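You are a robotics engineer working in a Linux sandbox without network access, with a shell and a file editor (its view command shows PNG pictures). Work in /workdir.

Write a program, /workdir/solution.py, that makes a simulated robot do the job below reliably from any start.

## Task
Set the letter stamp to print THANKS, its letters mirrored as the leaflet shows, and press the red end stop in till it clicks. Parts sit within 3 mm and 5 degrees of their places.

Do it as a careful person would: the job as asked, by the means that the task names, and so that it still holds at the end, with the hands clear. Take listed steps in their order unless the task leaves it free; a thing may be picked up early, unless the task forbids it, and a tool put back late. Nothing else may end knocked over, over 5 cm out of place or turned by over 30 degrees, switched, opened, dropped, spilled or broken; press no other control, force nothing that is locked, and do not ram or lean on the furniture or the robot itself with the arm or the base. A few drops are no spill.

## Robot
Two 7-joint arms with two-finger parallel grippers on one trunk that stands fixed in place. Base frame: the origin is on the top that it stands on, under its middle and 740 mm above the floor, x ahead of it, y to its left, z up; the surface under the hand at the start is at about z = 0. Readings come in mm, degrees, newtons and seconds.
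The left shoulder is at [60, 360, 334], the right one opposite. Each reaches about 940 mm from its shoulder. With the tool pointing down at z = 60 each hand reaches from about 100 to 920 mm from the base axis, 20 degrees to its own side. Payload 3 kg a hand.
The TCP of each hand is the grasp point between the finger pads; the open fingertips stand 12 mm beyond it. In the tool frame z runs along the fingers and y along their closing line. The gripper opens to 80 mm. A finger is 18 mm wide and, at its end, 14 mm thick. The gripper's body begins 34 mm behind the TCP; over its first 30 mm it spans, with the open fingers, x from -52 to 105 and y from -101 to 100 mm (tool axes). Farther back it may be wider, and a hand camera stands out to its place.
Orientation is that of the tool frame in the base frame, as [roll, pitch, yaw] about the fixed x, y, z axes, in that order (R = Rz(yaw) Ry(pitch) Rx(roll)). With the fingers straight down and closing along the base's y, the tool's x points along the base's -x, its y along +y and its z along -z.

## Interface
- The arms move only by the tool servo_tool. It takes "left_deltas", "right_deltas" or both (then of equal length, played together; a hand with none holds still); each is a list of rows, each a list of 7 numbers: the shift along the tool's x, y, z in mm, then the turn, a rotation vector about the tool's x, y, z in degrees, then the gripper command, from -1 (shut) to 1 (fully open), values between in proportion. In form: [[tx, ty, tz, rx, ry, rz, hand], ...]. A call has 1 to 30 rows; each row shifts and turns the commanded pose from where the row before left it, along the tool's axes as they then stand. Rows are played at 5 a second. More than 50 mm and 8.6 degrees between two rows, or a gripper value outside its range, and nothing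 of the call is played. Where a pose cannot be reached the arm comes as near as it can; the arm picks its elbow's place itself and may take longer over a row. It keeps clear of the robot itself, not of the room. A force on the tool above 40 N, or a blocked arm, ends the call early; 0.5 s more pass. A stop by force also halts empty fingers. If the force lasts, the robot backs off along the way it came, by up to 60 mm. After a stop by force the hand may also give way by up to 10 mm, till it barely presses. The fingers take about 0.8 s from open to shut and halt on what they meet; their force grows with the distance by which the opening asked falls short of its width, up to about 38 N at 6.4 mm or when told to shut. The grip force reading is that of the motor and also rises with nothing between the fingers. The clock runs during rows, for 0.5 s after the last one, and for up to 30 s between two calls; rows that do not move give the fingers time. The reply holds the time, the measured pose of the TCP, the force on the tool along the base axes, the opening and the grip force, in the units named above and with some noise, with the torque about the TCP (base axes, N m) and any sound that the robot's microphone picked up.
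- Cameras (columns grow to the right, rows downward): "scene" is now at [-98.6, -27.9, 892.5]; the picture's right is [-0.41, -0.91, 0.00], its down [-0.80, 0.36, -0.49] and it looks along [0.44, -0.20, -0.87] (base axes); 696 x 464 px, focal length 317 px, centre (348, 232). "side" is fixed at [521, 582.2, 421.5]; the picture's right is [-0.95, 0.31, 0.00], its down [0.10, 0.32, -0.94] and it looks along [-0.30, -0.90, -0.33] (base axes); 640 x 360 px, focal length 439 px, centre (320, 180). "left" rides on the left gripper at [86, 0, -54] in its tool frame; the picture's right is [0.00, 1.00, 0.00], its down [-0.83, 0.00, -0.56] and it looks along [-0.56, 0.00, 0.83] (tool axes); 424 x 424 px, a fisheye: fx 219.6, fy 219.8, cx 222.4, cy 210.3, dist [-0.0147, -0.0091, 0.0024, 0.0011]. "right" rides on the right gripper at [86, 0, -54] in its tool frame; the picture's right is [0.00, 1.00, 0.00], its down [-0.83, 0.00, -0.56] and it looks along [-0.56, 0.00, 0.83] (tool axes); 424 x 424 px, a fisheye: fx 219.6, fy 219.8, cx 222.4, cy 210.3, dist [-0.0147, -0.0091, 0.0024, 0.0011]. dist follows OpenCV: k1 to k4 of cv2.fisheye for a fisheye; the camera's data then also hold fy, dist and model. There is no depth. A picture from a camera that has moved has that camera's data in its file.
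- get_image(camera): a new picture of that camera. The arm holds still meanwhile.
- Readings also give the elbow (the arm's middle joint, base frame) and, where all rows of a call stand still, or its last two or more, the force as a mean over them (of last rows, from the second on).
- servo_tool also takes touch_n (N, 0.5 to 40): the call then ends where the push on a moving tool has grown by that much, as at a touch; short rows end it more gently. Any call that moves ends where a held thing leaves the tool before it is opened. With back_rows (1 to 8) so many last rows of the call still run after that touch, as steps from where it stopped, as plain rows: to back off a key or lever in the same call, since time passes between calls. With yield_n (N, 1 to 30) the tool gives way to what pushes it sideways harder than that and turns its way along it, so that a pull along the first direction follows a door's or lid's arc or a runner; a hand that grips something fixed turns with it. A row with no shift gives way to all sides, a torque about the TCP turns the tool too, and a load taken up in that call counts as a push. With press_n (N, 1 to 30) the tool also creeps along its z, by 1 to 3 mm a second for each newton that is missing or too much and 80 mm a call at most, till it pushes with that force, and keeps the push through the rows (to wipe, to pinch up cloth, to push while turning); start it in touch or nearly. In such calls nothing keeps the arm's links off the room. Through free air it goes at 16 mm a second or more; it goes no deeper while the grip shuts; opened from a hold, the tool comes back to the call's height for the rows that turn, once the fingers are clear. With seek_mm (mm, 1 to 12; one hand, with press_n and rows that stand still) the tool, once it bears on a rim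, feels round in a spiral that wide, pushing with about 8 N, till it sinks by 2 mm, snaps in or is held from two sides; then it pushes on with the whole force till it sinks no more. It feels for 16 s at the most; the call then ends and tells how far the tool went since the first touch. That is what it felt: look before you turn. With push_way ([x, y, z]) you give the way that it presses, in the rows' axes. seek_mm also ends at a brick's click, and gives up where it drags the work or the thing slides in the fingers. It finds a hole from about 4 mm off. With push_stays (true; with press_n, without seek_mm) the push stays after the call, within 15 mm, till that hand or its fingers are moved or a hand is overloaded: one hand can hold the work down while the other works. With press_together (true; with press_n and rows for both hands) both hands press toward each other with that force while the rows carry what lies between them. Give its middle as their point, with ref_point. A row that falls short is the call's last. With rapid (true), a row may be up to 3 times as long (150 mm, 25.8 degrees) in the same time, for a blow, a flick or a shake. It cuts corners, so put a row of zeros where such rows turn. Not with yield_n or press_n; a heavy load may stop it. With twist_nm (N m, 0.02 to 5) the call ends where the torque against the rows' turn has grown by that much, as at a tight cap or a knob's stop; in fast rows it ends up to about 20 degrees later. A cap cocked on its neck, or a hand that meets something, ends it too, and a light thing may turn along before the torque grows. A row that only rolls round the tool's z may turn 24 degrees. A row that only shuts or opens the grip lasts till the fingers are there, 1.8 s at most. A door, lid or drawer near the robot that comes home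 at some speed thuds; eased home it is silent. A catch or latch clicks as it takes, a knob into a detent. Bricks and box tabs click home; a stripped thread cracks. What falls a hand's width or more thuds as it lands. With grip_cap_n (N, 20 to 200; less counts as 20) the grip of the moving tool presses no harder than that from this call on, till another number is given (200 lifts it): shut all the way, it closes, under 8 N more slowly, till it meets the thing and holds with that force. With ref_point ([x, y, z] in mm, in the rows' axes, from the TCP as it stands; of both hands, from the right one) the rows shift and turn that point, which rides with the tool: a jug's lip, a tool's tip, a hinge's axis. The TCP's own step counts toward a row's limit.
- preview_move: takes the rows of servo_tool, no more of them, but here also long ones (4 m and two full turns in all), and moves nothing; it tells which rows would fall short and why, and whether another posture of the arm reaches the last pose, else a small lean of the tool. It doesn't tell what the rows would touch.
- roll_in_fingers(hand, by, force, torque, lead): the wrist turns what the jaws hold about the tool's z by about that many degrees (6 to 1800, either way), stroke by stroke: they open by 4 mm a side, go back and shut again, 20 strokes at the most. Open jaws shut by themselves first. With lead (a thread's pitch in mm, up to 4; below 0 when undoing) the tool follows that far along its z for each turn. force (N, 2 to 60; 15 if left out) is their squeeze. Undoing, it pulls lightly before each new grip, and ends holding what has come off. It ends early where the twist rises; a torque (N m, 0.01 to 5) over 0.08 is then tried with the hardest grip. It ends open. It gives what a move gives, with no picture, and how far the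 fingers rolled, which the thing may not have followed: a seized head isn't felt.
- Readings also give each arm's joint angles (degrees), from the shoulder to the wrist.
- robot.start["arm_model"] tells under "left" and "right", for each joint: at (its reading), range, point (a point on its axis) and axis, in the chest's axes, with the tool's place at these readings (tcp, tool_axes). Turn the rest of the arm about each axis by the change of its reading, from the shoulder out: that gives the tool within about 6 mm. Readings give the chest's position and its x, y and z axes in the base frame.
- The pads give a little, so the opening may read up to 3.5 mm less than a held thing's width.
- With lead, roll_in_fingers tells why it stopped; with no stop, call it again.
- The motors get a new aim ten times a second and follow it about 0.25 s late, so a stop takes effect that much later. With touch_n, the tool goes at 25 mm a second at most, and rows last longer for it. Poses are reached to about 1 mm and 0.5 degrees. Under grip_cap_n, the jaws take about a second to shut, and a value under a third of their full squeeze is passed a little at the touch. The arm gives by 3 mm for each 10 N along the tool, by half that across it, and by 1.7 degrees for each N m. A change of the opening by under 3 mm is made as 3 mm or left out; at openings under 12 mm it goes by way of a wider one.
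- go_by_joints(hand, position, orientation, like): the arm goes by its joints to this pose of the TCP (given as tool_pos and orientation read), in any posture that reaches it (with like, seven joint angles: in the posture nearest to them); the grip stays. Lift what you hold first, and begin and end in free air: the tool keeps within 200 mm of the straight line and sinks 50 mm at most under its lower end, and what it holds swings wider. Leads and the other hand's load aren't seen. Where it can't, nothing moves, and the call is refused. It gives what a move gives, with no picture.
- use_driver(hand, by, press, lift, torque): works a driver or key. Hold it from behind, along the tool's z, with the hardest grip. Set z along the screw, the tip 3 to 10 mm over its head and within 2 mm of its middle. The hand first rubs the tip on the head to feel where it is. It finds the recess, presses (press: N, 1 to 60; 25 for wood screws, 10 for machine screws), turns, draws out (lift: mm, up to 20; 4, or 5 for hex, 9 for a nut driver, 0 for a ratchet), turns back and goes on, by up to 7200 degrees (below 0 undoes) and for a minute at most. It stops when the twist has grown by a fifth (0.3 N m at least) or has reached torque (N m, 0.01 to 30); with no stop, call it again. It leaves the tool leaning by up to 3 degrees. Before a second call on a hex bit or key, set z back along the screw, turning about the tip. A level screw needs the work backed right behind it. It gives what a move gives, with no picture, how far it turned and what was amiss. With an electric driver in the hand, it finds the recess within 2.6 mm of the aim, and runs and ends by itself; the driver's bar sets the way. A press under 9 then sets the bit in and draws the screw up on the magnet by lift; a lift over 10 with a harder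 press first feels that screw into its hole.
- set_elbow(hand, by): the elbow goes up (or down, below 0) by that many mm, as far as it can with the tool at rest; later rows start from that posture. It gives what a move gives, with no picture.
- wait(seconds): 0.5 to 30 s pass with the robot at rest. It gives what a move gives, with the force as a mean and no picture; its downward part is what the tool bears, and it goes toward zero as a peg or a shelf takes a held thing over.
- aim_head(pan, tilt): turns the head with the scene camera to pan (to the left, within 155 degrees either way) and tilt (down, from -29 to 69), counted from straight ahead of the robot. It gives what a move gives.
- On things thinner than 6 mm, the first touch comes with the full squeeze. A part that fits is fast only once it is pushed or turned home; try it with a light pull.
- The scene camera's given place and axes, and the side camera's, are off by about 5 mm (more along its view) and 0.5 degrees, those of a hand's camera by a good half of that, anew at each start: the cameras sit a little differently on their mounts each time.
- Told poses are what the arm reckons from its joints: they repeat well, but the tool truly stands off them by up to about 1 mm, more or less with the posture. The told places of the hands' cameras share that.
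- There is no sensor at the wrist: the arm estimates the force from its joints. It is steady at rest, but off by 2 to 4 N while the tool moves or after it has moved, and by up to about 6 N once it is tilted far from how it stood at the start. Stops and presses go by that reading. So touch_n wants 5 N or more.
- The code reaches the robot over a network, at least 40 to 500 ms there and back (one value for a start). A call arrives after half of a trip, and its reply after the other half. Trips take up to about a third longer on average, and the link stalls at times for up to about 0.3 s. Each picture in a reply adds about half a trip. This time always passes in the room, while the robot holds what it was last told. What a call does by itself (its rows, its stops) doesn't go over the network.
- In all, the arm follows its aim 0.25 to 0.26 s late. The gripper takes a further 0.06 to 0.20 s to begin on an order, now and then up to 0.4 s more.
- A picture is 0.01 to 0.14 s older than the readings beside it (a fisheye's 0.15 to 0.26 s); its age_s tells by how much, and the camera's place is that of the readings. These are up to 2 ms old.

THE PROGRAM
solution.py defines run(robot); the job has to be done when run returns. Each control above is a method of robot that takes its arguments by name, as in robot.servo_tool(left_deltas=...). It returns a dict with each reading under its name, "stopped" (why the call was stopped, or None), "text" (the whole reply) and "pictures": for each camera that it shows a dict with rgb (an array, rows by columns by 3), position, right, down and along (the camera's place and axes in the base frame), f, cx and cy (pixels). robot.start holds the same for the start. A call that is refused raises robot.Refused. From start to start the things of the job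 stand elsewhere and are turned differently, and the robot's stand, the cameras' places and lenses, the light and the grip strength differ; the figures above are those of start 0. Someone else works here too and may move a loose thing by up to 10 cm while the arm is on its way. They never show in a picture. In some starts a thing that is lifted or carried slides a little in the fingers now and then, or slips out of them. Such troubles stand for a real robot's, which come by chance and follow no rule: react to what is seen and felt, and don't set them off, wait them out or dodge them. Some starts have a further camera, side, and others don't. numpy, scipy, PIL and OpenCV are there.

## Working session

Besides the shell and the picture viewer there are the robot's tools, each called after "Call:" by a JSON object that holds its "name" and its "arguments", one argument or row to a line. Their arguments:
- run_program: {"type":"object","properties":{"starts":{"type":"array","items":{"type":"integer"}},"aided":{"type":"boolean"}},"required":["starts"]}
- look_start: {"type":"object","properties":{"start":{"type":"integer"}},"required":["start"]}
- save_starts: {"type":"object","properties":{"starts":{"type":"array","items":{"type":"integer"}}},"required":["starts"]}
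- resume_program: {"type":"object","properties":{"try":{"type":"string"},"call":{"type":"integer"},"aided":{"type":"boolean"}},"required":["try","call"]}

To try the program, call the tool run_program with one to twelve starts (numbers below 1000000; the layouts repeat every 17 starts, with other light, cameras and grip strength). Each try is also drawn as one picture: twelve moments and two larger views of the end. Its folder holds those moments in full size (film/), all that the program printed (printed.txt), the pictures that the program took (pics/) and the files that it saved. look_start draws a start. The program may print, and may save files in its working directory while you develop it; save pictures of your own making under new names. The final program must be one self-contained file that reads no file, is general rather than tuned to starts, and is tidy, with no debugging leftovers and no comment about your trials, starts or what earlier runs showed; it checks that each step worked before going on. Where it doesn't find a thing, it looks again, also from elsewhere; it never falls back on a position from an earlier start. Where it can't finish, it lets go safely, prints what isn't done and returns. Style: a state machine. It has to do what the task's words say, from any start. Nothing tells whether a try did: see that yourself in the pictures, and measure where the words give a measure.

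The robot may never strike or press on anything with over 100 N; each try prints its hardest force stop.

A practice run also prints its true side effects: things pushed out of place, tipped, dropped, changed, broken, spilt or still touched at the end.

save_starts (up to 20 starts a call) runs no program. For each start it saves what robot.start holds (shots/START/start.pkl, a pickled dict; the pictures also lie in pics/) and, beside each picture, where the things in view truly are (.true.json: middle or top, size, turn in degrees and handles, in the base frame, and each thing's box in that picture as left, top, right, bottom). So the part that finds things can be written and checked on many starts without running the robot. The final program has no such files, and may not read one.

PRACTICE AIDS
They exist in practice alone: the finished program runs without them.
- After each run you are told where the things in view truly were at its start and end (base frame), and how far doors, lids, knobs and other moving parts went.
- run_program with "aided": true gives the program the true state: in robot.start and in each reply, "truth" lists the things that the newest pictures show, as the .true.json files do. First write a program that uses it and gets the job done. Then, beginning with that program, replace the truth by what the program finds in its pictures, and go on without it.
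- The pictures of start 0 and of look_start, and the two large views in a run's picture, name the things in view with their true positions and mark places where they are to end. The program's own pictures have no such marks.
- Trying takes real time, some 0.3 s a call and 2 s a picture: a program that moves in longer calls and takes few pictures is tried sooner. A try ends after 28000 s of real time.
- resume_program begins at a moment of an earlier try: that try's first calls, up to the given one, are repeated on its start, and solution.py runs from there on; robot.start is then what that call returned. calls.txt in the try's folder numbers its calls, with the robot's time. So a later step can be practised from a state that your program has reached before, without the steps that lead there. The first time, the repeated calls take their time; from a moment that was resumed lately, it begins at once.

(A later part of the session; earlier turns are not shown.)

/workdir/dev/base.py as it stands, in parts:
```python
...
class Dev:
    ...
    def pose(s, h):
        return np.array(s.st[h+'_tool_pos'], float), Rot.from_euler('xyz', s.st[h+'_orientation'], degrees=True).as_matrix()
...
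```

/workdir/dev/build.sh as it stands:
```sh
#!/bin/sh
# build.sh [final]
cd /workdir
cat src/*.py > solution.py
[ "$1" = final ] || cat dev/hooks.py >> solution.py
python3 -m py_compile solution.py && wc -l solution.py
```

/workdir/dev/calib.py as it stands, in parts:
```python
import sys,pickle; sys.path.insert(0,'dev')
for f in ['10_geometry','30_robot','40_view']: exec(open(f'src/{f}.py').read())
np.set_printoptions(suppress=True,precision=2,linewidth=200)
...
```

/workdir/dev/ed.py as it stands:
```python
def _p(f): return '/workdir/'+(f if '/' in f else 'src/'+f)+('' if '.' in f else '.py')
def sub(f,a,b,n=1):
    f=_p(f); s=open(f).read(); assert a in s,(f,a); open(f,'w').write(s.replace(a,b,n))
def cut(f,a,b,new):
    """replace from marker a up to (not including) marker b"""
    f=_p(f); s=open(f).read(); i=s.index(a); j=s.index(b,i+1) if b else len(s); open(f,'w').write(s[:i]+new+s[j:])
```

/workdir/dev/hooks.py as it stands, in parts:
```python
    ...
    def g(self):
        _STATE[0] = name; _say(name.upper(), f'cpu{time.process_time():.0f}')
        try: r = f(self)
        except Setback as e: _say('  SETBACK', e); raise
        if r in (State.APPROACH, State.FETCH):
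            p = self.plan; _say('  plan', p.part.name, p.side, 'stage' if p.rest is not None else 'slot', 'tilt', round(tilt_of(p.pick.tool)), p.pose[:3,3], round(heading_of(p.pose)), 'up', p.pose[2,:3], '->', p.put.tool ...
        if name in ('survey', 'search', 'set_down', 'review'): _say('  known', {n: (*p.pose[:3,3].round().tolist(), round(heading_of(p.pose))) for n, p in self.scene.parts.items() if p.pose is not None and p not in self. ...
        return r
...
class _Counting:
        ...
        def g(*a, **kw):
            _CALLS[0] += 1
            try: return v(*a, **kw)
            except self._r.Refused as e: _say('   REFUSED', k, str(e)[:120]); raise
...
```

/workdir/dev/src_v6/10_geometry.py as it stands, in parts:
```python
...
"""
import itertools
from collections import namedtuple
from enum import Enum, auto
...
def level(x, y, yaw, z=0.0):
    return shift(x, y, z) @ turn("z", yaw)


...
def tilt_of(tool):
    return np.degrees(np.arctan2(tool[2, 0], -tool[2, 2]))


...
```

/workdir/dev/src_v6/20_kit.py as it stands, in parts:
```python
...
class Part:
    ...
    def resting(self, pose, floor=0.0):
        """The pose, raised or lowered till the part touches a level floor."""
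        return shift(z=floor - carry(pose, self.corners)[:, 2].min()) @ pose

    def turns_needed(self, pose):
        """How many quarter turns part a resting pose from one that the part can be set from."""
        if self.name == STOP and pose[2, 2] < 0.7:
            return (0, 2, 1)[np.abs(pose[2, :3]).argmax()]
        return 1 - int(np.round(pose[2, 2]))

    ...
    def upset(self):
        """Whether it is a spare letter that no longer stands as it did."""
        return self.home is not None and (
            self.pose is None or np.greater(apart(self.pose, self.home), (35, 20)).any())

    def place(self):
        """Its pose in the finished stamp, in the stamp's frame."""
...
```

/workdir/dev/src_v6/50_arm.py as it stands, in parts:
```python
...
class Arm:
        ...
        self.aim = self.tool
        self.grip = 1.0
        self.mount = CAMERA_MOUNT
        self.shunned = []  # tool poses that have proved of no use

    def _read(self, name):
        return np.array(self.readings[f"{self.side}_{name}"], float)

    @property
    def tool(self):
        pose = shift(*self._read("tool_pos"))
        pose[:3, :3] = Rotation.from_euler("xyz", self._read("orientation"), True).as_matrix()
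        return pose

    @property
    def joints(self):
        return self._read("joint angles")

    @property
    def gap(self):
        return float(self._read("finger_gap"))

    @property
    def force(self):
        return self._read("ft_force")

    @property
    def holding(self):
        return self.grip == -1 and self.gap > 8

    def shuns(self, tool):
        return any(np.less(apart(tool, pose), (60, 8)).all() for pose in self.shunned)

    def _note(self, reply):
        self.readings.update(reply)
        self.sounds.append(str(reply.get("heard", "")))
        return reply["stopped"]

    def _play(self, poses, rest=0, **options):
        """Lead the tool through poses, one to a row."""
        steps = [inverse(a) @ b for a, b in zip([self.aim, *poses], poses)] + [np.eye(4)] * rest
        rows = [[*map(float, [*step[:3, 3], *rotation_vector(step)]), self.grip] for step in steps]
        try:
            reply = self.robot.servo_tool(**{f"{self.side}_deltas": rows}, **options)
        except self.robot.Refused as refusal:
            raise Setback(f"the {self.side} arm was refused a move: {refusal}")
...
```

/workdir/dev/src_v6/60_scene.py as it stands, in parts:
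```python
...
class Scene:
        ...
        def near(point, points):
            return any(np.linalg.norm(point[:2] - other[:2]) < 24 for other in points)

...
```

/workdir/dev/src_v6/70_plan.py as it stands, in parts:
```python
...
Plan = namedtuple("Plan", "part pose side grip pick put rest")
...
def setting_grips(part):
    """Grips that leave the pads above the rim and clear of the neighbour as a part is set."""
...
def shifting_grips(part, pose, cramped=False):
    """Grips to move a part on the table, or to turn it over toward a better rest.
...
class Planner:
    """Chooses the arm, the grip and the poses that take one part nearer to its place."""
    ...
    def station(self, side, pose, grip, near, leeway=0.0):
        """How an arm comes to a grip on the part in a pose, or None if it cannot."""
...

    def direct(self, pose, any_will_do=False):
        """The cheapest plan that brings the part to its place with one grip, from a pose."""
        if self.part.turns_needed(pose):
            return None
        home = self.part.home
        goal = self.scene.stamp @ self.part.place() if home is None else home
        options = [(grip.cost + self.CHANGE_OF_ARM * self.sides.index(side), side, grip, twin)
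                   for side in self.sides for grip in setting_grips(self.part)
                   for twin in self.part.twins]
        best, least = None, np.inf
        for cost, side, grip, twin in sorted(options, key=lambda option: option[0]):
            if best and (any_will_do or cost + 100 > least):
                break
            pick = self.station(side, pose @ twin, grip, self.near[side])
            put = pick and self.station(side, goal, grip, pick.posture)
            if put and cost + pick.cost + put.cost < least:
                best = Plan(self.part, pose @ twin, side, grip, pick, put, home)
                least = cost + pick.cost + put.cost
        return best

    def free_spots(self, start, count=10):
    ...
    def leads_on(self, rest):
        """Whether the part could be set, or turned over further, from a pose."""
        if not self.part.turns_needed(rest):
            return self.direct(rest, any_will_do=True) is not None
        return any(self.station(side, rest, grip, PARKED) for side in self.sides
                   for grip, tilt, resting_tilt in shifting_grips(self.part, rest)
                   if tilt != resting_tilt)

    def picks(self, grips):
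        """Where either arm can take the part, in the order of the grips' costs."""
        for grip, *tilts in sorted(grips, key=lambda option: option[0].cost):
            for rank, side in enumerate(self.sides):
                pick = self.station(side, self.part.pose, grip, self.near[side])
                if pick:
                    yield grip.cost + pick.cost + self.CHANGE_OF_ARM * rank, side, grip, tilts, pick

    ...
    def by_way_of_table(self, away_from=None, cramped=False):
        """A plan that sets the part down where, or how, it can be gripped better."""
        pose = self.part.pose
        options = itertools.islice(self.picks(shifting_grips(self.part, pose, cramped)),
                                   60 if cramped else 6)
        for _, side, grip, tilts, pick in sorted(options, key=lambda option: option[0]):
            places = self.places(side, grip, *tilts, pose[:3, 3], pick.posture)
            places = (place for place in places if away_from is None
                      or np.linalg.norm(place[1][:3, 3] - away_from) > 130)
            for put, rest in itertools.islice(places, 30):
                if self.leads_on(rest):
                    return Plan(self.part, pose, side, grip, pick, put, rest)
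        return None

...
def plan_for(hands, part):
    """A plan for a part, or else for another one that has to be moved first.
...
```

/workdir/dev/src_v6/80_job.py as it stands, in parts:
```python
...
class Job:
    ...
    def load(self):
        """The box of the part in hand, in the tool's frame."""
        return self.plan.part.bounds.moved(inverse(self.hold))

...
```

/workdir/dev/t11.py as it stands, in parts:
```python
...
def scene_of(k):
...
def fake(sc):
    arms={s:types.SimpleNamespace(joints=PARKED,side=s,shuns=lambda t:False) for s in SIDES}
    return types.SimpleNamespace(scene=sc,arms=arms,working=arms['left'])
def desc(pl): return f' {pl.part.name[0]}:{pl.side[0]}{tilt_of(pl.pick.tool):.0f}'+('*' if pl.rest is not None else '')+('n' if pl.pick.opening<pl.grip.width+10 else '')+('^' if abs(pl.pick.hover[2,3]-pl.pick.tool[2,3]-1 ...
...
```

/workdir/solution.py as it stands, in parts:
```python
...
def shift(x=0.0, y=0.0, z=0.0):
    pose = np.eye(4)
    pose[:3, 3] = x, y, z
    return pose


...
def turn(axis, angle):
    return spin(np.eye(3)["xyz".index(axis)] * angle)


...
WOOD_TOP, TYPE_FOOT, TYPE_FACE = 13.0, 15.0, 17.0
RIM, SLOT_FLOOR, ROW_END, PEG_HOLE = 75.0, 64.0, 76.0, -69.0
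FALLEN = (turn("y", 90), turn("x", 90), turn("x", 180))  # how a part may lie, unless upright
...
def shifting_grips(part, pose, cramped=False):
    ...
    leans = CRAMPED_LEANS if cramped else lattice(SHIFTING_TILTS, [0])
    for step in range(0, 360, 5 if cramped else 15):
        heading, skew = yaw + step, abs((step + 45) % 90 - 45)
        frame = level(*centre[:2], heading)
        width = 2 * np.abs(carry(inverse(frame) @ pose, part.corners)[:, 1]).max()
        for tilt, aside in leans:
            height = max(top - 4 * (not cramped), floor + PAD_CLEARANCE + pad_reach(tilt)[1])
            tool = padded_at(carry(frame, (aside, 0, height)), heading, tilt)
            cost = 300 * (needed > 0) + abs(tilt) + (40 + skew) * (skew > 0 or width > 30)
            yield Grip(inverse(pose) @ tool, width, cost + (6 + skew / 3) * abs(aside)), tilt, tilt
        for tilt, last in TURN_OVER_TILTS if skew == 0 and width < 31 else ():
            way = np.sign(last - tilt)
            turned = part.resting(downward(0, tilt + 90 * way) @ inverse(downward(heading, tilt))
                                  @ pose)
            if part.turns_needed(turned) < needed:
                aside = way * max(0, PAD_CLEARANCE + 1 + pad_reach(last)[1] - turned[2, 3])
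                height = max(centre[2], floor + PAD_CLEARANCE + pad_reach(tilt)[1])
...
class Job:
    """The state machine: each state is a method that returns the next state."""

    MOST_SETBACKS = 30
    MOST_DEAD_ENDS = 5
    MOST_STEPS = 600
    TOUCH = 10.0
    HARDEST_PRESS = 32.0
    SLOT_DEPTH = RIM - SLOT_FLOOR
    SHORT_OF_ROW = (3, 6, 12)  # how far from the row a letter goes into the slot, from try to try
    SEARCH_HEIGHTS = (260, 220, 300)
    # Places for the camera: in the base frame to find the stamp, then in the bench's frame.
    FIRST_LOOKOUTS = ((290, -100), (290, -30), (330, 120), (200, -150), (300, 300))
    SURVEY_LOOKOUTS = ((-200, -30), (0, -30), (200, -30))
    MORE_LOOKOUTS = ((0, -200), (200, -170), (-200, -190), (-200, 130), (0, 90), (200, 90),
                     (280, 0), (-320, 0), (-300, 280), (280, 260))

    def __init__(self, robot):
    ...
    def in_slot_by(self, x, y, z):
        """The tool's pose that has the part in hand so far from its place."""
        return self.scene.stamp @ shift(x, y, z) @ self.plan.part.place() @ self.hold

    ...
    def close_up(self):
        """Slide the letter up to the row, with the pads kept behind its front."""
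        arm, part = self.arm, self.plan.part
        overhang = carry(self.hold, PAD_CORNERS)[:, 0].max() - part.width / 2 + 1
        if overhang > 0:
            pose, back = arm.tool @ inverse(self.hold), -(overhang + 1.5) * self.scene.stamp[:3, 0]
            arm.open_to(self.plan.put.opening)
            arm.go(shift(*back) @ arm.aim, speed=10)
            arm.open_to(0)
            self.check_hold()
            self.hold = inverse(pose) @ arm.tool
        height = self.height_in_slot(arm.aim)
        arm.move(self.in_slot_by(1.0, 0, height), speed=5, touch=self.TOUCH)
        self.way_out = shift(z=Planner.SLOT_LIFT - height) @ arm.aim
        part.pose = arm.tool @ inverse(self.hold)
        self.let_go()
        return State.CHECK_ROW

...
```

```bash
cd /workdir; n=$(grep -n "SETBACK" runs/019_start511/trace.txt | head -1 | cut -d: -f1); sed -n "$((n-32)),$((n+62))p" runs/019_start511/trace.txt | cut -c1-190
```

```text
  plan H left slot tilt -24 [ 355.1 -122.8   12. ] -89 up [0. 0. 1.] -> [ 274.8 -263.2   91.6] -24
APPROACH cpu11
   #59 t81 l [ 356.7 -122.6  124.2] rel[-99.8  81.8 124.2] h180 t10 gap36.6 F[-1.3 -1.2  0. ] q[39, 24, 18, 119, 2, 43, 54]  
   #60 t84 l [ 355.3 -120.   128. ] rel[-102.4   80.4  128. ] h91 t-24 gap36.6 F[-0.2 -0.1 -1.5] q[15, 24, 40, 137, -4, 5, -36]  
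   #61 t85 l [ 355.4 -119.9  127.8] rel[-102.5   80.5  127.8] h91 t-24 gap36.6 F[-0.3 -0.1 -1.5] q[15, 24, 40, 137, -4, 5, -36]  
   look 10 (call 62)
GRIP cpu11
   #63 t87 l [ 354.9 -120.    72.2] rel[-102.4   80.    72.2] h91 t-24 gap36.6 F[ 0.6 -0.6  0.8] q[24, 32, 30, 135, -6, -2, -35]  
   #64 t89 l [ 354.8 -119.8   27.4] rel[-102.6   79.9   27.4] h91 t-24 gap36.6 F[-0.5 -1.   0.1] q[28, 38, 25, 133, -7, -6, -36]  
   #65 t90 l [ 354.7 -119.8   27.4] rel[-102.6   79.8   27.4] h91 t-24 gap25.2 F[-0.5 -1.   0.3] q[28, 38, 25, 133, -7, -6, -36]  
   #66 t93 l [ 354.4 -119.1  128.1] rel[-103.3   79.5  128.1] h91 t-24 gap25.2 F[-0.4 -1.6 -1.9] q[15, 24, 40, 138, -4, 5, -35]  
CARRY cpu11
   #67 t95 l [ 274.3 -263.2  137.3] rel[ 40.9  -0.5 137.3] h90 t-24 gap25.2 F[-1.  -1.4 -1.5] q[50, 30, 20, 119, -2, 10, -22]  
AIM cpu11
   #68 t96 l [ 275.  -263.   136.9] rel[ 40.7   0.2 136.9] h90 t-24 gap25.2 F[-0.9 -1.3 -1.4] q[50, 30, 20, 119, -2, 10, -22]  
   look 11 (call 69)
  hold change H [-0.2 -0.   0.5][-0.   0.4  0. ]
  holder [ 275.  -222.6    0.3] -90.13 share 0.98
LOWER cpu12
   #70 t97 l [ 275.4 -260.9  127.1] rel[ 38.3   0.5 127.1] h90 t-24 gap25.2 F[-0.8 -1.9 -1.2] q[50, 31, 20, 119, -2, 9, -22]  
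   #71 t99 l [ 275.1 -260.2  104.6] rel[ 37.6   0.2 104.6] h90 t-24 gap25.2 F[-0.1 -1.6 -0.7] q[51, 34, 19, 119, -3, 7, -22]  
   #72 t101 l [ 274.9 -260.7   91.5] rel[38.1 -0.  91.5] h90 t-24 gap25.2 F[ 0.3 -0.8  1.7] q[52, 36, 18, 118, -3, 6, -22]  
CLOSE_UP cpu12
   #73 t102 l [ 275.  -264.8   91.5] rel[42.2  0.1 91.5] h90 t-24 gap25.2 F[ 0.1 -1.6 -0.6] q[52, 36, 18, 117, -4, 6, -22]  
   #74 t104 l [ 274.9 -264.8   91.4] rel[42.2 -0.  91.4] h90 t-24 gap37.4 F[ 0.1 -1.4 -0.6] q[52, 36, 18, 117, -4, 6, -22]  
   #75 t105 l [ 274.7 -264.   136.3] rel[ 41.4  -0.2 136.3] h90 t-24 gap37.4 F[ 0.4 -2.  -0.1] q[50, 30, 20, 119, -2, 10, -22]  
CHECK_ROW cpu12
   #76 t106 l [ 274.8 -264.1  136.3] rel[ 41.5  -0.1 136.3] h90 t-24 gap37.4 F[ 0.6 -1.9 -0.1] q[50, 30, 20, 119, -2, 10, -22]  
   look 12 (call 77)
  holder [ 274.8 -222.4    0. ] -90.11 share 0.96
    refine H 0.92->0.88
  inslot H [ 3.1 -0.  -0.9][-0.1 -0.9 -0.2]
  SETBACK the letter H is not seen in its place
RECOVER cpu12
CHOOSE cpu12
REVIEW cpu12
   #78 t109 l [ 343.9 -222.7  165.4] rel[  0.1  69.1 165.4] h-180 t15 gap37.4 F[-0.6 -2.  -0.7] q[42, 34, 22, 97, 1, 58, 61]  
   #79 t110 l [ 343.9 -222.7  165.3] rel[  0.1  69.1 165.3] h-180 t15 gap37.4 F[-0.5 -2.  -0.7] q[42, 34, 22, 98, 1, 58, 61]  
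   look 13 (call 80)
    refine end stop 0.98->0.98
    refine N 0.95->0.97
    refine N 0.86->0.97
    refine R 0.88->0.92
    refine R 0.85->0.93
    refine K 0.94->0.97
    refine K 0.87->0.97
    refine A 0.95->0.96
    refine A 0.86->0.95
  holder [ 275.2 -222.9   -0.1] -89.95 share 0.99
    refine T 0.97->0.97
    refine T 0.60->0.58
  inslot T [ 2.   0.4 -0.8][ 1.5 -2.3 -0.8]
  known {'H': (275.0, -270.0, 75.0, -90), 'A': (394.0, -290.0, 12.0, 151), 'N': (152.0, -220.0, 12.0, 152), 'K': (289.0, -384.0, 12.0, 21), 'S': (130.0, -26.0, 12.0, 38), 'E': (286.0, -12.0,
CHOOSE cpu12
  plan H left slot tilt -1 [ 275.2 -270.    75.1] -90 up [ 0. -0.  1.] -> [ 275.2 -266.9   89. ] 0
APPROACH cpu13
   #81 t113 l [ 275.5 -269.8  133. ] rel[ 46.9   0.2 133. ] h90 t-1 gap37.4 F[-0.5 -1.1 -0.8] q[43, 39, 31, 100, -26, 48, -3]  
   #82 t114 l [ 275.8 -269.8  133.2] rel[ 46.9   0.5 133.2] h90 t-1 gap37.4 F[-0.5 -1.1 -0.7] q[43, 39, 31, 100, -26, 48, -3]  
   look 14 (call 83)
GRIP cpu13
   #84 t115 l [ 274.9 -269.1  132.9] rel[ 46.2  -0.4 132.9] h90 t-1 gap37.4 F[-0.7 -1.5 -0.6] q[43, 38, 32, 100, -26, 48, -4]  
   #85 t118 l [ 274.9 -268.5   88. ] rel[45.6 -0.4 88. ] h90 t-1 gap37.4 F[-0.6 -1.1 -0.6] q[45, 43, 29, 100, -28, 44, -2]  
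   #86 t119 l [ 275.1 -268.5   88. ] rel[45.6 -0.2 88. ] h90 t-1 gap25.2 F[-0.7 -1.1 -0.7] q[45, 43, 29, 100, -28, 44, -2]  
   #87 t120 l [ 274.5 -268.3  132.6] rel[ 45.4  -0.8 132.6] h90 t-1 gap25.2 F[-1.3 -1.3 -2.5] q[43, 38, 32, 100, -25, 48, -4]  
CARRY cpu14
   #88 t121 l [ 275.2 -266.4  133.8] rel[ 43.5  -0.  133.8] h90 t0 gap25.2 F[-1.5 -0.8 -1.5] q[44, 38, 31, 100, -25, 49, -4]  
AIM cpu14
   #89 t122 l [ 275.4 -266.5  133.9] rel[ 43.6   0.2 133.9] h90 t0 gap25.2 F[-1.4 -0.8 -1.5] q[44, 38, 31, 100, -25, 49, -4]  
   look 15 (call 90)
  hold change H [ 0.3 -0.2  0.1][0.1 1.5 0. ]
  holder [ 274.9 -222.9    0.1] -90.05 share 0.92
LOWER cpu14
   #91 t124 l [ 275.1 -263.3  125.2] rel[ 40.4   0.3 125.2] h90 t-2 gap25.2 F[-1.2 -0.6 -0.8] q[43, 38, 31, 102, -26, 45, -3]  
   #92 t125 l [ 275.  -263.2  102.8] rel[ 40.3   0.2 102.8] h90 t-2 gap25.2 F[-1.7 -0.9 -0.7] q[44, 40, 30, 102, -27, 43, -2]  
   #93 t128 l [ 275.3 -263.2   90. ] rel[40.3  0.5 90. ] h90 t-2 gap25.2 F[-0.6 -1.1 -0.9] q[44, 42, 29, 102, -28, 42, -2]  
CLOSE_UP cpu14
   #94 t129 l [ 275.  -267.3   90.4] rel[44.4  0.2 90.4] h90 t-2 gap25.2 F[-0.9 -1.2 -0.7] q[45, 42, 29, 101, -28, 43, -2]  
   #95 t130 l [ 275.  -267.3   90.3] rel[44.4  0.2 90.3] h90 t-2 gap37.4 F[-0.9 -1.2 -0.6] q[45, 42, 29, 101, -28, 43, -2]  
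   #96 t132 l [ 275.2 -267.6  133.9] rel[ 44.7   0.4 133.9] h90 t-2 gap37.4 F[-1.9 -0.1 -1.4] q[43, 38, 31, 101, -25, 46, -4]  
CHECK_ROW cpu14
   #97 t132 l [ 275.2 -267.7  134.4] rel[ 44.8   0.4 134.4] h90 t-2 gap37.4 F[-2.  -0.1 -1.2] q[43, 38, 31, 101, -25, 46, -4]  
   look 16 (call 98)
  holder [ 275.2 -222.8    0. ] -89.97 share 0.97
    refine H 0.95->0.94
  inslot H [ 1.7  0.  -1.3][ 0.1 -0.5 -0.2]
CHOOSE cpu14
  plan A left slot tilt 0 [ 393.1 -290.    12. ] 150 up [0. 0. 1.] -> [ 275.2 -241.8   89. ] 0
APPROACH cpu15
   #99 t137 l [ 344.9 -281.5  140.5] rel[ 58.7  69.6 140.5] h31 t-0 gap37.4 F[-0.9 -0.8 -0.2] q[53, 40, 15, 91, -13, 50, -75]  
   #100 t139 l [ 393.  -289.5  125.1] rel[ 66.7 117.7 125.1] h-30 t-0 gap37.4 F[-1.  -0.7 -0.6] q[62, 46, 1, 81, -1, 53, -147]  
   #101 t140 l [ 393.  -289.5  124.9] rel[ 66.7 117.7 124.9] h-30 t0 gap37.4 F[-0.8 -0.9 -0.3] q[62, 46, 1, 81, -1, 53, -147]  
   look 17 (call 102)
GRIP cpu16
   #103 t142 l [ 392.9 -289.6   70.7] rel[ 66.8 117.6  70.7] h-30 t-0 gap37.4 F[-0.3 -1.7 -0.7] q[62, 51, 2, 80, -1, 49, -146]  
   #104 t144 l [ 392.9 -289.4   25.2] rel[ 66.6 117.6  25.2] h-30 t-0 gap37.4 F[-0.3 -0.9 -0.4] q[61, 56, 2, 78, -2, 46, -146]  
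```

```bash
cd /workdir; python3 - <<'E'
import json,glob
f=sorted(glob.glob('/workdir/shots/0/pics/*.true.json'))[0]
d=json.load(open(f)); print(d.keys()); print(d['things'][0])
E
```

```text
dict_keys(['time_s', 'things'])
{'name': 'letter t block', 'centre': [189.0, -255.0, 15.0], 'size': [20.0, 26.0, 29.0], 'yaw': -29.0, 'tilt': 0, 'foot_top_z': [0.0, 29.0], 'box': [107, -19, 141, 6]}
```

View /workdir/runs/019_start511/film.png

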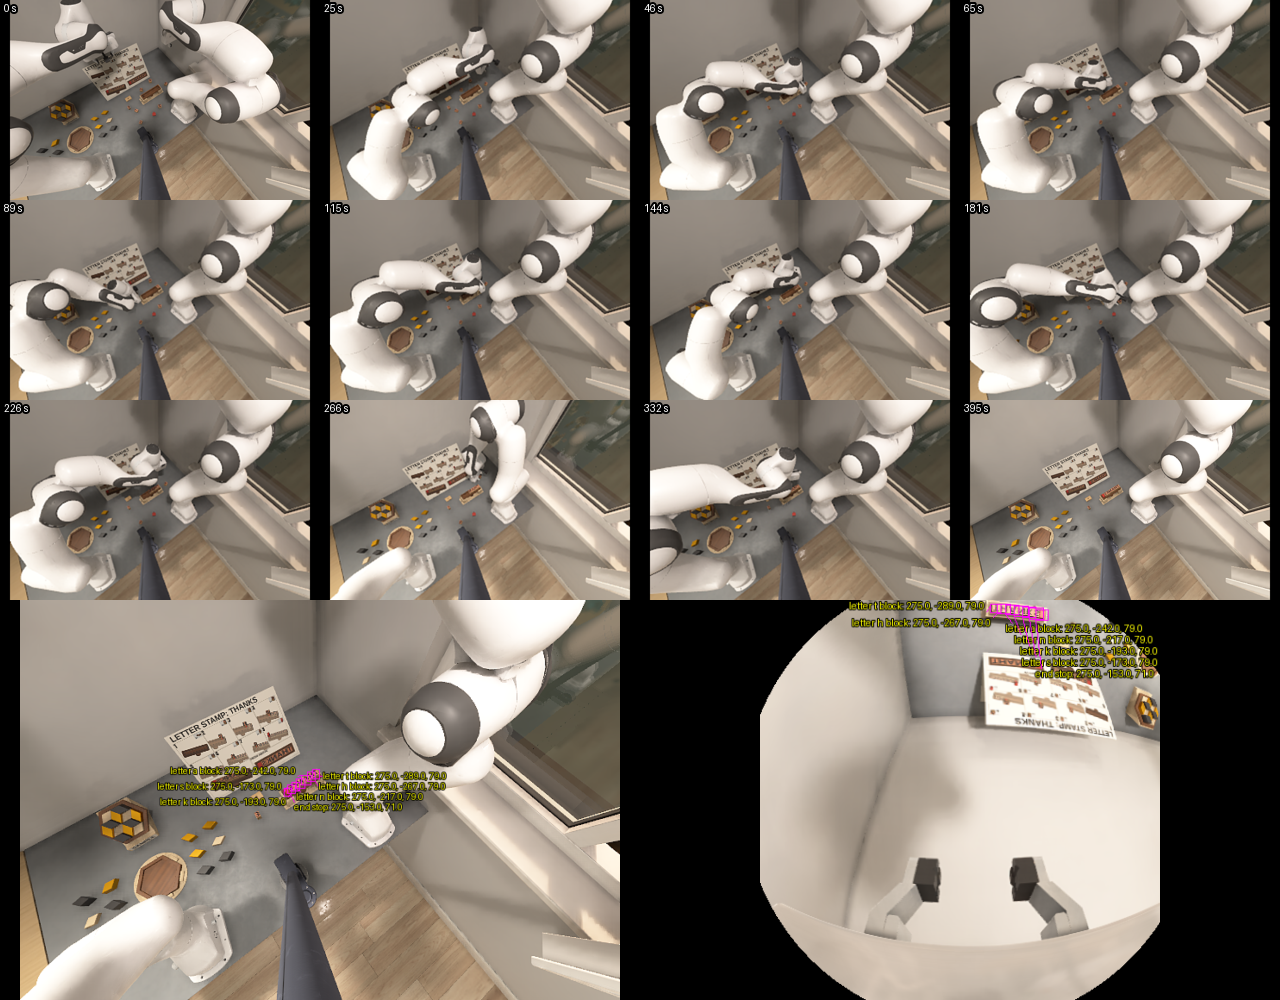

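```bash
cd /workdir; cat > /tmp/e4.py <<'E'
exec(open('/workdir/dev/ed.py').read())
sub('20_kit','75.0, 64.0, 76.0, -69.0','75.0, 64.0, 77.0, -69.0')
sub('80_job','SHORT_OF_ROW = (3, 6, 12)','SHORT_OF_ROW = (4, 7, 13)')
sub('80_job','self.in_slot_by(1.0, 0, height)','self.in_slot_by(0, 0, height)')
E
python3 /tmp/e4.py; grep -n "ROW_END" src/*.py; dev/build.sh; cat >> solution.py <<'E'
_c0 = Job.choose
def _choose(self):
    if self.falls == 0 and len(self.scene.row) == 7 and self.clicked:
        e, r = self.scene.parts['E'], self.scene.parts['R']
        e.home = shift(40, 20) @ e.home; r.home = r.home @ turn('z', 25); self.falls = 1
    return _c0(self)
Job.choose = _choose
E
```

```text
src/20_kit.py:11:RIM, SLOT_FLOOR, ROW_END, PEG_HOLE = 75.0, 64.0, 77.0, -69.0
src/20_kit.py:102:            x = ROW_END - sum(map(WIDTHS.get, WORD[:WORD.index(self.name)])) - self.width / 2
src/60_scene.py:43:        return abs(x) < ROW_END and abs(y) < 4 and RIM - 4 < z < RIM + 14
src/80_job.py:326:            x = last_x = max(x, part.width / 2 - ROW_END - part.place()[0, 3])
2094 solution.py
```

Call:
{"name": "run_program", "arguments": {
  "starts": [507]
}}

```text
start 507: the program ran to its end; ended at 536 s after 243 calls; force stops 0; side effects: none; picture: runs/020_start507/film.png
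truly, at the start (base frame, mm): letter t block middle [243.0, 30.0, 15.0], turned 69.0 degrees; letter h block middle [179.0, -204.0, 15.0], turned 41.0 degrees; letter a block middle [407.0, -269.0, 15.0], turned -8.0 degrees; letter n block middle [236.0, -83.0, 15.0], turned 157.0 degrees; letter k block middle [403.0, -136.0, 15.0], turned 72.0 degrees; letter s block middle [340.0, 88.0, 15.0], turned 126.0 degrees; end stop middle [305.0, -28.0, 8.0], turned 77.0 degrees; stamp leaflet middle [598.0, -167.0, 133.0], turned -83.0 degrees; letter r block middle [265.0, -377.0, 15.0], turned -86.0 degrees; stamp holder middle [325.0, -172.0, 41.0], turned -90.0 degrees; letter e block middle [335.0, 38.0, 15.0], turned -96.0 degrees; gold diamond middle [410.0, 213.0, 13.0], turned -96.0 degrees
truly, at the end (base frame, mm): letter t block middle [325.0, -239.0, 79.0], turned -90.0 degrees; letter h block middle [325.0, -217.0, 79.0], turned 90.0 degrees; letter a block middle [325.0, -192.0, 79.0], turned -90.0 degrees; letter n block middle [325.0, -167.0, 79.0], turned 90.0 degrees; letter k block middle [325.0, -143.0, 79.0], turned -90.0 degrees; letter s block middle [325.0, -122.0, 79.0], turned -90.0 degrees; end stop middle [325.0, -103.0, 71.0], turned 91.0 degrees
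The letter T is in the slot.
The letter H is in the slot.
The letter A is in the slot.
The letter N is in the slot.
The letter K is in the slot.
The letter S is in the slot.
The end stop is in the slot.
CHOOSE: no hand reaches the letter R
CHOOSE: no hand reaches the letter R
CHOOSE: no hand reaches the letter R
CHOOSE: no hand reaches the letter R
CHOOSE: no hand reaches the letter R
CHOOSE: no hand reaches the letter R
Not done: the letter R is not in its place.
```

```bash
cd /workdir; n=$(grep -n "^PRESS" runs/020_start507/trace.txt | tail -1 | cut -d: -f1); tail -n +$n runs/020_start507/trace.txt | grep -E "SETBACK|  plan |^[A-Z_]+ |known" | cut -c1-170 | head -30; cat > dev/t43.py <<'E'
exec(open('dev/t11.py').read().split("if __name__")[0])
for k in map(int,sys.argv[1:]):
    sc=scene_of(k)
    for p in sc.wanted: p.pose=sc.stamp@p.place(); sc.row.append(p)
    line=f'{k}:'
    for p in sc.spares:
        if p.pose is None: line+=f' {p.name}?'; continue
        home=p.home=p.pose
        for start in (home@turn('z',25), sc.bench@level(60,-130,40,12), p.resting(home@shift(10,5)@turn('x',90))):
            p.pose=start; line+=' |'
            for step in range(5):
                pl=plan_for(fake(sc),p)
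                if pl is None: line+=f' {p.name}:NONE'; break
                line+=desc(pl); pl.part.pose=pl.rest
                if not p.upset(): break
        p.pose=home
    print(line,flush=True)
E
timeout 500 python3 dev/t43.py 14 1 4
```

```text
PRESS cpu19
CHOOSE cpu20
  plan E left stage tilt 0 [334.1  37.8  12. ] -97 up [0. 0. 1.] -> [374.3  59.8  25. ] 0
APPROACH cpu21
GRIP cpu21
CARRY cpu21
SET_DOWN cpu21
  known {'E': (374.0, 58.0, 12.0, -98), 'R': (265.0, -378.0, 12.0, -86)} strays []
CHOOSE cpu21
  SETBACK no hand reaches the letter R
RECOVER cpu1388
CHOOSE cpu1388
SEARCH cpu1388
  known {'E': (374.0, 58.0, 12.0, -98), 'R': (265.0, -378.0, 12.0, -86)} strays []
CHOOSE cpu1389
  SETBACK no hand reaches the letter R
RECOVER cpu2769
CHOOSE cpu2769
SEARCH cpu2769
  known {'E': (374.0, 58.0, 12.0, -98), 'R': (265.0, -378.0, 12.0, -86)} strays []
CHOOSE cpu2770
  SETBACK no hand reaches the letter R
RECOVER cpu4065
CHOOSE cpu4065
SEARCH cpu4065
  known {'E': (374.0, 58.0, 12.0, -98), 'R': (265.0, -378.0, 12.0, -86)} strays []
CHOOSE cpu4065
  SETBACK no hand reaches the letter R
RECOVER cpu5319
CHOOSE cpu5319
```

```bash
cd /workdir; cat > /tmp/e5.py <<'E'
exec(open('/workdir/dev/ed.py').read())
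sub('10_geometry','import itertools\n','import functools\nimport itertools\n')
sub('70_plan','''    def direct(self, pose, any_will_do=False):
        """The cheapest plan that brings the part to its place with one grip, from a pose."""
        if self.part.turns_needed(pose):
            return None
        home = self.part.home
        goal = self.scene.stamp @ self.part.place() if home is None else home
        options = [(grip.cost + self.CHANGE_OF_ARM * self.sides.index(side), side, grip, twin)
                   for side in self.sides for grip in setting_grips(self.part)
                   for twin in self.part.twins]
        best, least = None, np.inf
        for cost, side, grip, twin in sorted(options, key=lambda option: option[0]):
            if best and (any_will_do or cost + 100 > least):
                break
            pick = self.station(side, pose @ twin, grip, self.near[side])
            put = pick and self.station(side, goal, grip, pick.posture)
            if put and cost + pick.cost + put.cost < least:
                best = Plan(self.part, pose @ twin, side, grip, pick, put, home)
                least = cost + pick.cost + put.cost
        return best
''','''    @property
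    def goal(self):
        return self.scene.stamp @ self.part.place() if self.part.home is None else self.part.home

    @functools.cached_property
    def last_grips(self):
        """The arms and grips that can put the part in its place, each after its cost."""
        grips = setting_grips(self.part)
        if self.part.home is not None:
            grips = [grip for grip, *_ in shifting_grips(self.part, self.goal) if grip.width < 30]
        options = [(grip.cost + self.CHANGE_OF_ARM * rank, side, grip)
                   for grip in grips for rank, side in enumerate(self.sides)
                   if self.station(side, self.goal, grip, self.near[side])]
        return sorted(options, key=lambda option: option[0])

    def direct(self, pose, any_will_do=False):
        """The cheapest plan that brings the part to its place with one grip, from a pose."""
        if self.part.turns_needed(pose):
            return None
        best, least = None, np.inf
        for (cost, side, grip), twin in itertools.product(self.last_grips, self.part.twins):
            if best and (any_will_do or cost + 100 > least):
                break
            pick = self.station(side, pose @ twin, grip, self.near[side])
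            put = pick and self.station(side, self.goal, grip, pick.posture)
            if put and cost + pick.cost + put.cost < least:
                best = Plan(self.part, pose @ twin, side, grip, pick, put, self.part.home)
                least = cost + pick.cost + put.cost
        return best
''')
sub('70_plan','''        for _, side, grip, tilts, pick in sorted(options, key=lambda option: option[0]):
            places =''','''        for _, side, grip, tilts, pick in sorted(options, key=lambda option: option[0])[:6]:
            places =''')
E
python3 /tmp/e5.py; (timeout 500 python3 dev/t43.py 14 1 > /tmp/a1 2>&1 &); timeout 500 python3 dev/t43.py 4 10; sleep 5; cat /tmp/a1
```

```text
4: | E:l0* | E:l-15* E:l-0* | E:l48* E:l0* | R:r30* | R:l-15* R:r53* | R:r30*^ R:r-32* R:r40*
10: | E:l0* | E:r20*^ | E:l-32* E:l0* | R:r30* | R:r0*^ | R:r30*^ R:r-32*
14: | E:l0* | E:l0* | E:l48* E:l10* | R:l20* | R:l0* R:l20* | R:r53* R:l-32* R:l-18*
1: | E:l0* | E:NONE | E:l48* E:l10* | R:l-32* R:r30* | R:NONE | R:r53* R:r-18* R:l-18* R:r-18* R:r-18*
```

```bash
cd /workdir; cat > /tmp/e6.py <<'E'
exec(open('/workdir/dev/ed.py').read())
cut('70_plan','''            places = self.places(side, grip, *tilts, pose[:3, 3], pick.posture)
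            places = (place''','''        return None

    def off_the_holder''','''            plans = (Plan(self.part, pose, side, grip, pick, put, rest)
                     for put, rest in self.places(side, grip, *tilts, pose[:3, 3], pick.posture)
                     if away_from is None or np.linalg.norm(rest[:3, 3] - away_from) > 130)
            tried = []
            for plan in itertools.islice(plans, 30):
                if self.leads_on(plan.rest):
                    return plan
                tried.append(plan)
            if tried and tilts[0] != tilts[1]:  # turning it over is a gain in itself
                return tried[0]
''')
E
python3 /tmp/e6.py; (timeout 560 sh -c "python3 dev/t43.py 1; python3 dev/t11.py 0 1 2 3 4 5 6 7" > /tmp/a1 2>&1 &); timeout 500 python3 dev/t11.py 8 9 10 11 12 13 14 15 16; sleep 45; cat /tmp/a1
```

```text
8: T:l20* T:l12 H:l0* H:l0 A:l-32* A:l0 N:l0 K:l36 S:l12 e:r-10 P e:l0^h180 19s
9: T:l0 H:l0 A:l0 N:l24 K:l12 S:l-12 e:r-18 P e:l0^h180 11s
10: T:r36 H:r12 A:r0 N:l24 K:l-18* K:r36 S:r10*^ S:r24^ e:r-18*^ e:r-10^ P e:r72^h0 21s
11: T:l-18* T:l24 H:l0* H:l12 A:r-18* A:l24^ N:l0 K:l0 S:l0 e:l-10 P e:l0^h180 21s
12: T:l0* T:l-0 H:l12 A:r24 N:l0 K:l0 S:l30* S:l12 e:l-18 P e:l0^h180 15s
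13: N:l10*^ T:l36 H:r53* H:r36 A:r36 N:r36 K:l-18* K:l12 S:l0 e:l-18* e:l-10 P e:l0^h180 19s
14: T:l0 H:l0 A:l0 N:l0 K:l10* K:l12 S:l0 e:l-18* e:l-10 P e:l0^h180 15s
15: T:l0 H:l-32* H:l36 A:l24 N:l0 K:l0 S:l-12 e:l20* e:l-10 P e:l0^h180 16s
16: T:l36 K:l20* H:l10* H:l12 A:l0* A:l12 N:r36^ K:l-0 S:l-12 e:r-18 P e:l0^h180 25s
1: | E:l0* | E:NONE | E:l48* E:l10* | R:l-32* R:r30* | R:NONE | R:r53* R:r-18* R:l-18* R:r-18* R:r-18*
0: T:l-18* T:l-0 H:l-12 A:l10* A:l12 N:l20* N:l12^ K:l0 S:l12 e:r-18 P e:l0^h180 18s
1: T:l0 H:l10* H:l-12 A:l0 N:l30* N:l-0 K:l10* K:r24 S:l36^ e:l-10 P e:l0^h180 18s
2: T:l12 H:l0 A:r24 N:l0 K:r53*^ K:l-24 S:l-12 e:l-28 P e:l0^h180 19s
```

```bash
cd /workdir; cat > dev/t44.py <<'E'
exec(open('dev/t11.py').read().split("if __name__")[0])
sc=scene_of(1)
for p in sc.wanted: p.pose=sc.stamp@p.place(); sc.row.append(p)
p=sc.parts['R']; home=p.home=p.pose; p.pose=p.resting(home@shift(10,5)@turn('x',90))
for step in range(3):
    P=Planner(fake(sc),p); print('last',[(s,round(tilt_of(P.goal@g.hold))) for c,s,g in P.last_grips])
    for c,side,grip,tilts,pick in itertools.islice(P.picks(shifting_grips(p,p.pose)),6):
        print('  ',round(c),side,tilts,round(grip.cost),len(list(itertools.islice(P.places(side,grip,*tilts,p.pose[:3,3],pick.posture),30))))
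    pl=plan_for(fake(sc),p); print(desc(pl),pl.rest[:3,3],pl.rest[2,:3]); p.pose=pl.rest
E
timeout 500 python3 dev/t44.py; cat /tmp/a1 | tail -5
```

```text
last [('right', 30), ('right', 40), ('right', 53)]
   791 right [np.float64(30.0), np.float64(30.0)] 330 30
   1094 right [np.float64(-32.0), np.float64(-32.0)] 332 30
   740 right [np.float64(40.0), np.float64(40.0)] 340 29
   575 right [np.float64(53.0), np.float64(53.0)] 353 15
   994 right [np.float64(10.0), np.float64(10.0)] 365 30
   1056 right [np.float64(0.0), np.float64(0.0)] 370 30
 R:r53* [ 375. -402.   13.] [-0.  1. -0.]
last [('right', 30), ('right', 40), ('right', 53)]
   575 right [48, np.int64(58)] 0 19
   775 right [np.float64(0.0), np.float64(0.0)] 300 30
   653 right [np.float64(0.0), np.float64(0.0)] 300 30
   718 right [np.float64(10.0), np.float64(10.0)] 310 30
   572 right [np.float64(10.0), np.float64(10.0)] 310 30
   554 right [np.float64(-18.0), np.float64(-18.0)] 318 30
 R:r-18* [ 375. -402.   13.] [-0.  1. -0.]
last [('right', 30), ('right', 40), ('right', 53)]
   575 right [48, np.int64(58)] 0 19
   653 right [np.float64(0.0), np.float64(0.0)] 300 30
   775 right [np.float64(0.0), np.float64(0.0)] 300 30
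   572 right [np.float64(10.0), np.float64(10.0)] 310 30
   718 right [np.float64(10.0), np.float64(10.0)] 310 30
   426 left [np.float64(-18.0), np.float64(-18.0)] 318 8
 R:l-18* [ 375. -402.   13.] [-0.  1. -0.]
2: T:l12 H:l0 A:r24 N:l0 K:r53*^ K:l-24 S:l-12 e:l-28 P e:l0^h180 19s
3: T:l0 H:l30*^ H:l-0 A:l0 N:l0 K:l0* K:l12 S:l-32* S:l0 e:l-0* e:l-18 P e:l0^h180 22s
4: T:l10* T:l0 H:l0*n H:l0 A:l0* A:l-0 N:l0 K:l-12 S:l24 e:r-10 P e:l0^h180 10s
5: T:l10* T:l12 H:l-18* H:l-0 A:l12 N:l0 K:l-24 S:l0 e:l0* e:l-18^ P e:l0^h180 14s
6: T:l0 H:l0 A:l24^ N:l10* N:l12 K:r24 S:r10* S:l0 e:l-28 P e:l0^h180 13s
```

```bash
cd /workdir; cat > /tmp/e7.py <<'E'
exec(open('/workdir/dev/ed.py').read())
sub('70_plan','cost = 300 * (needed > 0)','cost = 5000 * (needed > 0)')
E
python3 /tmp/e7.py; timeout 400 python3 dev/t43.py 1; dev/build.sh; cat >> solution.py <<'E'
_c0 = Job.choose
def _choose(self):
    if self.falls == 0 and len(self.scene.row) == 7 and self.clicked:
        e, r = self.scene.parts['E'], self.scene.parts['R']
        e.home = shift(40, 20) @ e.home; r.home = r.home @ turn('z', 25); self.falls = 1
    return _c0(self)
Job.choose = _choose
E
```

```text
1: | E:l0* | E:NONE | E:l48* E:l10* | R:l-32* R:r30* | R:NONE | R:r53* R:r-32* R:r53*
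2109 solution.py
```

Call:
{"name": "run_program", "arguments": {
  "starts": [507]
}}

```text
start 507: the program ran to its end; ended at 417 s after 268 calls; force stops 0; side effects: none; picture: runs/021_start507/film.png
truly, at the start (base frame, mm): letter t block middle [243.0, 30.0, 15.0], turned 69.0 degrees; letter h block middle [179.0, -204.0, 15.0], turned 41.0 degrees; letter a block middle [407.0, -269.0, 15.0], turned -8.0 degrees; letter n block middle [236.0, -83.0, 15.0], turned 157.0 degrees; letter k block middle [403.0, -136.0, 15.0], turned 72.0 degrees; letter s block middle [340.0, 88.0, 15.0], turned 126.0 degrees; end stop middle [305.0, -28.0, 8.0], turned 77.0 degrees; stamp leaflet middle [598.0, -167.0, 133.0], turned -83.0 degrees; letter r block middle [265.0, -377.0, 15.0], turned -86.0 degrees; stamp holder middle [325.0, -172.0, 41.0], turned -90.0 degrees; letter e block middle [335.0, 38.0, 15.0], turned -96.0 degrees; gold diamond middle [410.0, 213.0, 13.0], turned -96.0 degrees
truly, at the end (base frame, mm): letter t block middle [326.0, -239.0, 79.0], turned -90.0 degrees; letter h block middle [326.0, -217.0, 79.0], turned 90.0 degrees; letter a block middle [326.0, -192.0, 79.0], turned -90.0 degrees; letter n block middle [326.0, -166.0, 79.0], turned 90.0 degrees; letter k block middle [326.0, -143.0, 79.0], turned -90.0 degrees; letter s block middle [325.0, -122.0, 79.0], turned -90.0 degrees; end stop middle [326.0, -103.0, 71.0], turned 91.0 degrees
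The letter T is in the slot.
The letter H is in the slot.
The letter A is in the slot.
The letter N is in the slot.
The letter K is in the slot.
GRIP: the fingers missed the letter S
The letter S is in the slot.
The end stop is in the slot.
Done: the stamp is set to THANKS and its end stop has clicked.
```

```bash
cd /workdir; n=$(grep -n "^PRESS" runs/021_start507/trace.txt | tail -1 | cut -d: -f1); tail -n +$n runs/021_start507/trace.txt | grep -E "SETBACK|  plan |^CHECK|^INSP|^WITH|known" | cut -c1-170 | head -20; dev/build.sh; rm -rf dev/src_v7; cp -r src dev/src_v7
```

```text
  plan E left stage tilt 0 [334.3  37.8  12. ] -97 up [0. 0. 1.] -> [374.3  57.8  25. ] 0
  known {'E': (374.0, 59.0, 12.0, -99), 'R': (265.0, -378.0, 12.0, -86)} strays []
  plan R left stage tilt 20 [ 265.2 -377.8   12. ] -86 up [0. 0. 1.] -> [ 266.4 -377.1   24.8] 20
  known {'E': (374.0, 59.0, 12.0, -99), 'R': (266.0, -378.0, 12.0, -61)} strays [array([ 334.4, -304. ,   12. ])]
CHECK_SPARES cpu39
INSPECT cpu40
WITHDRAW cpu40
2109 solution.py
```

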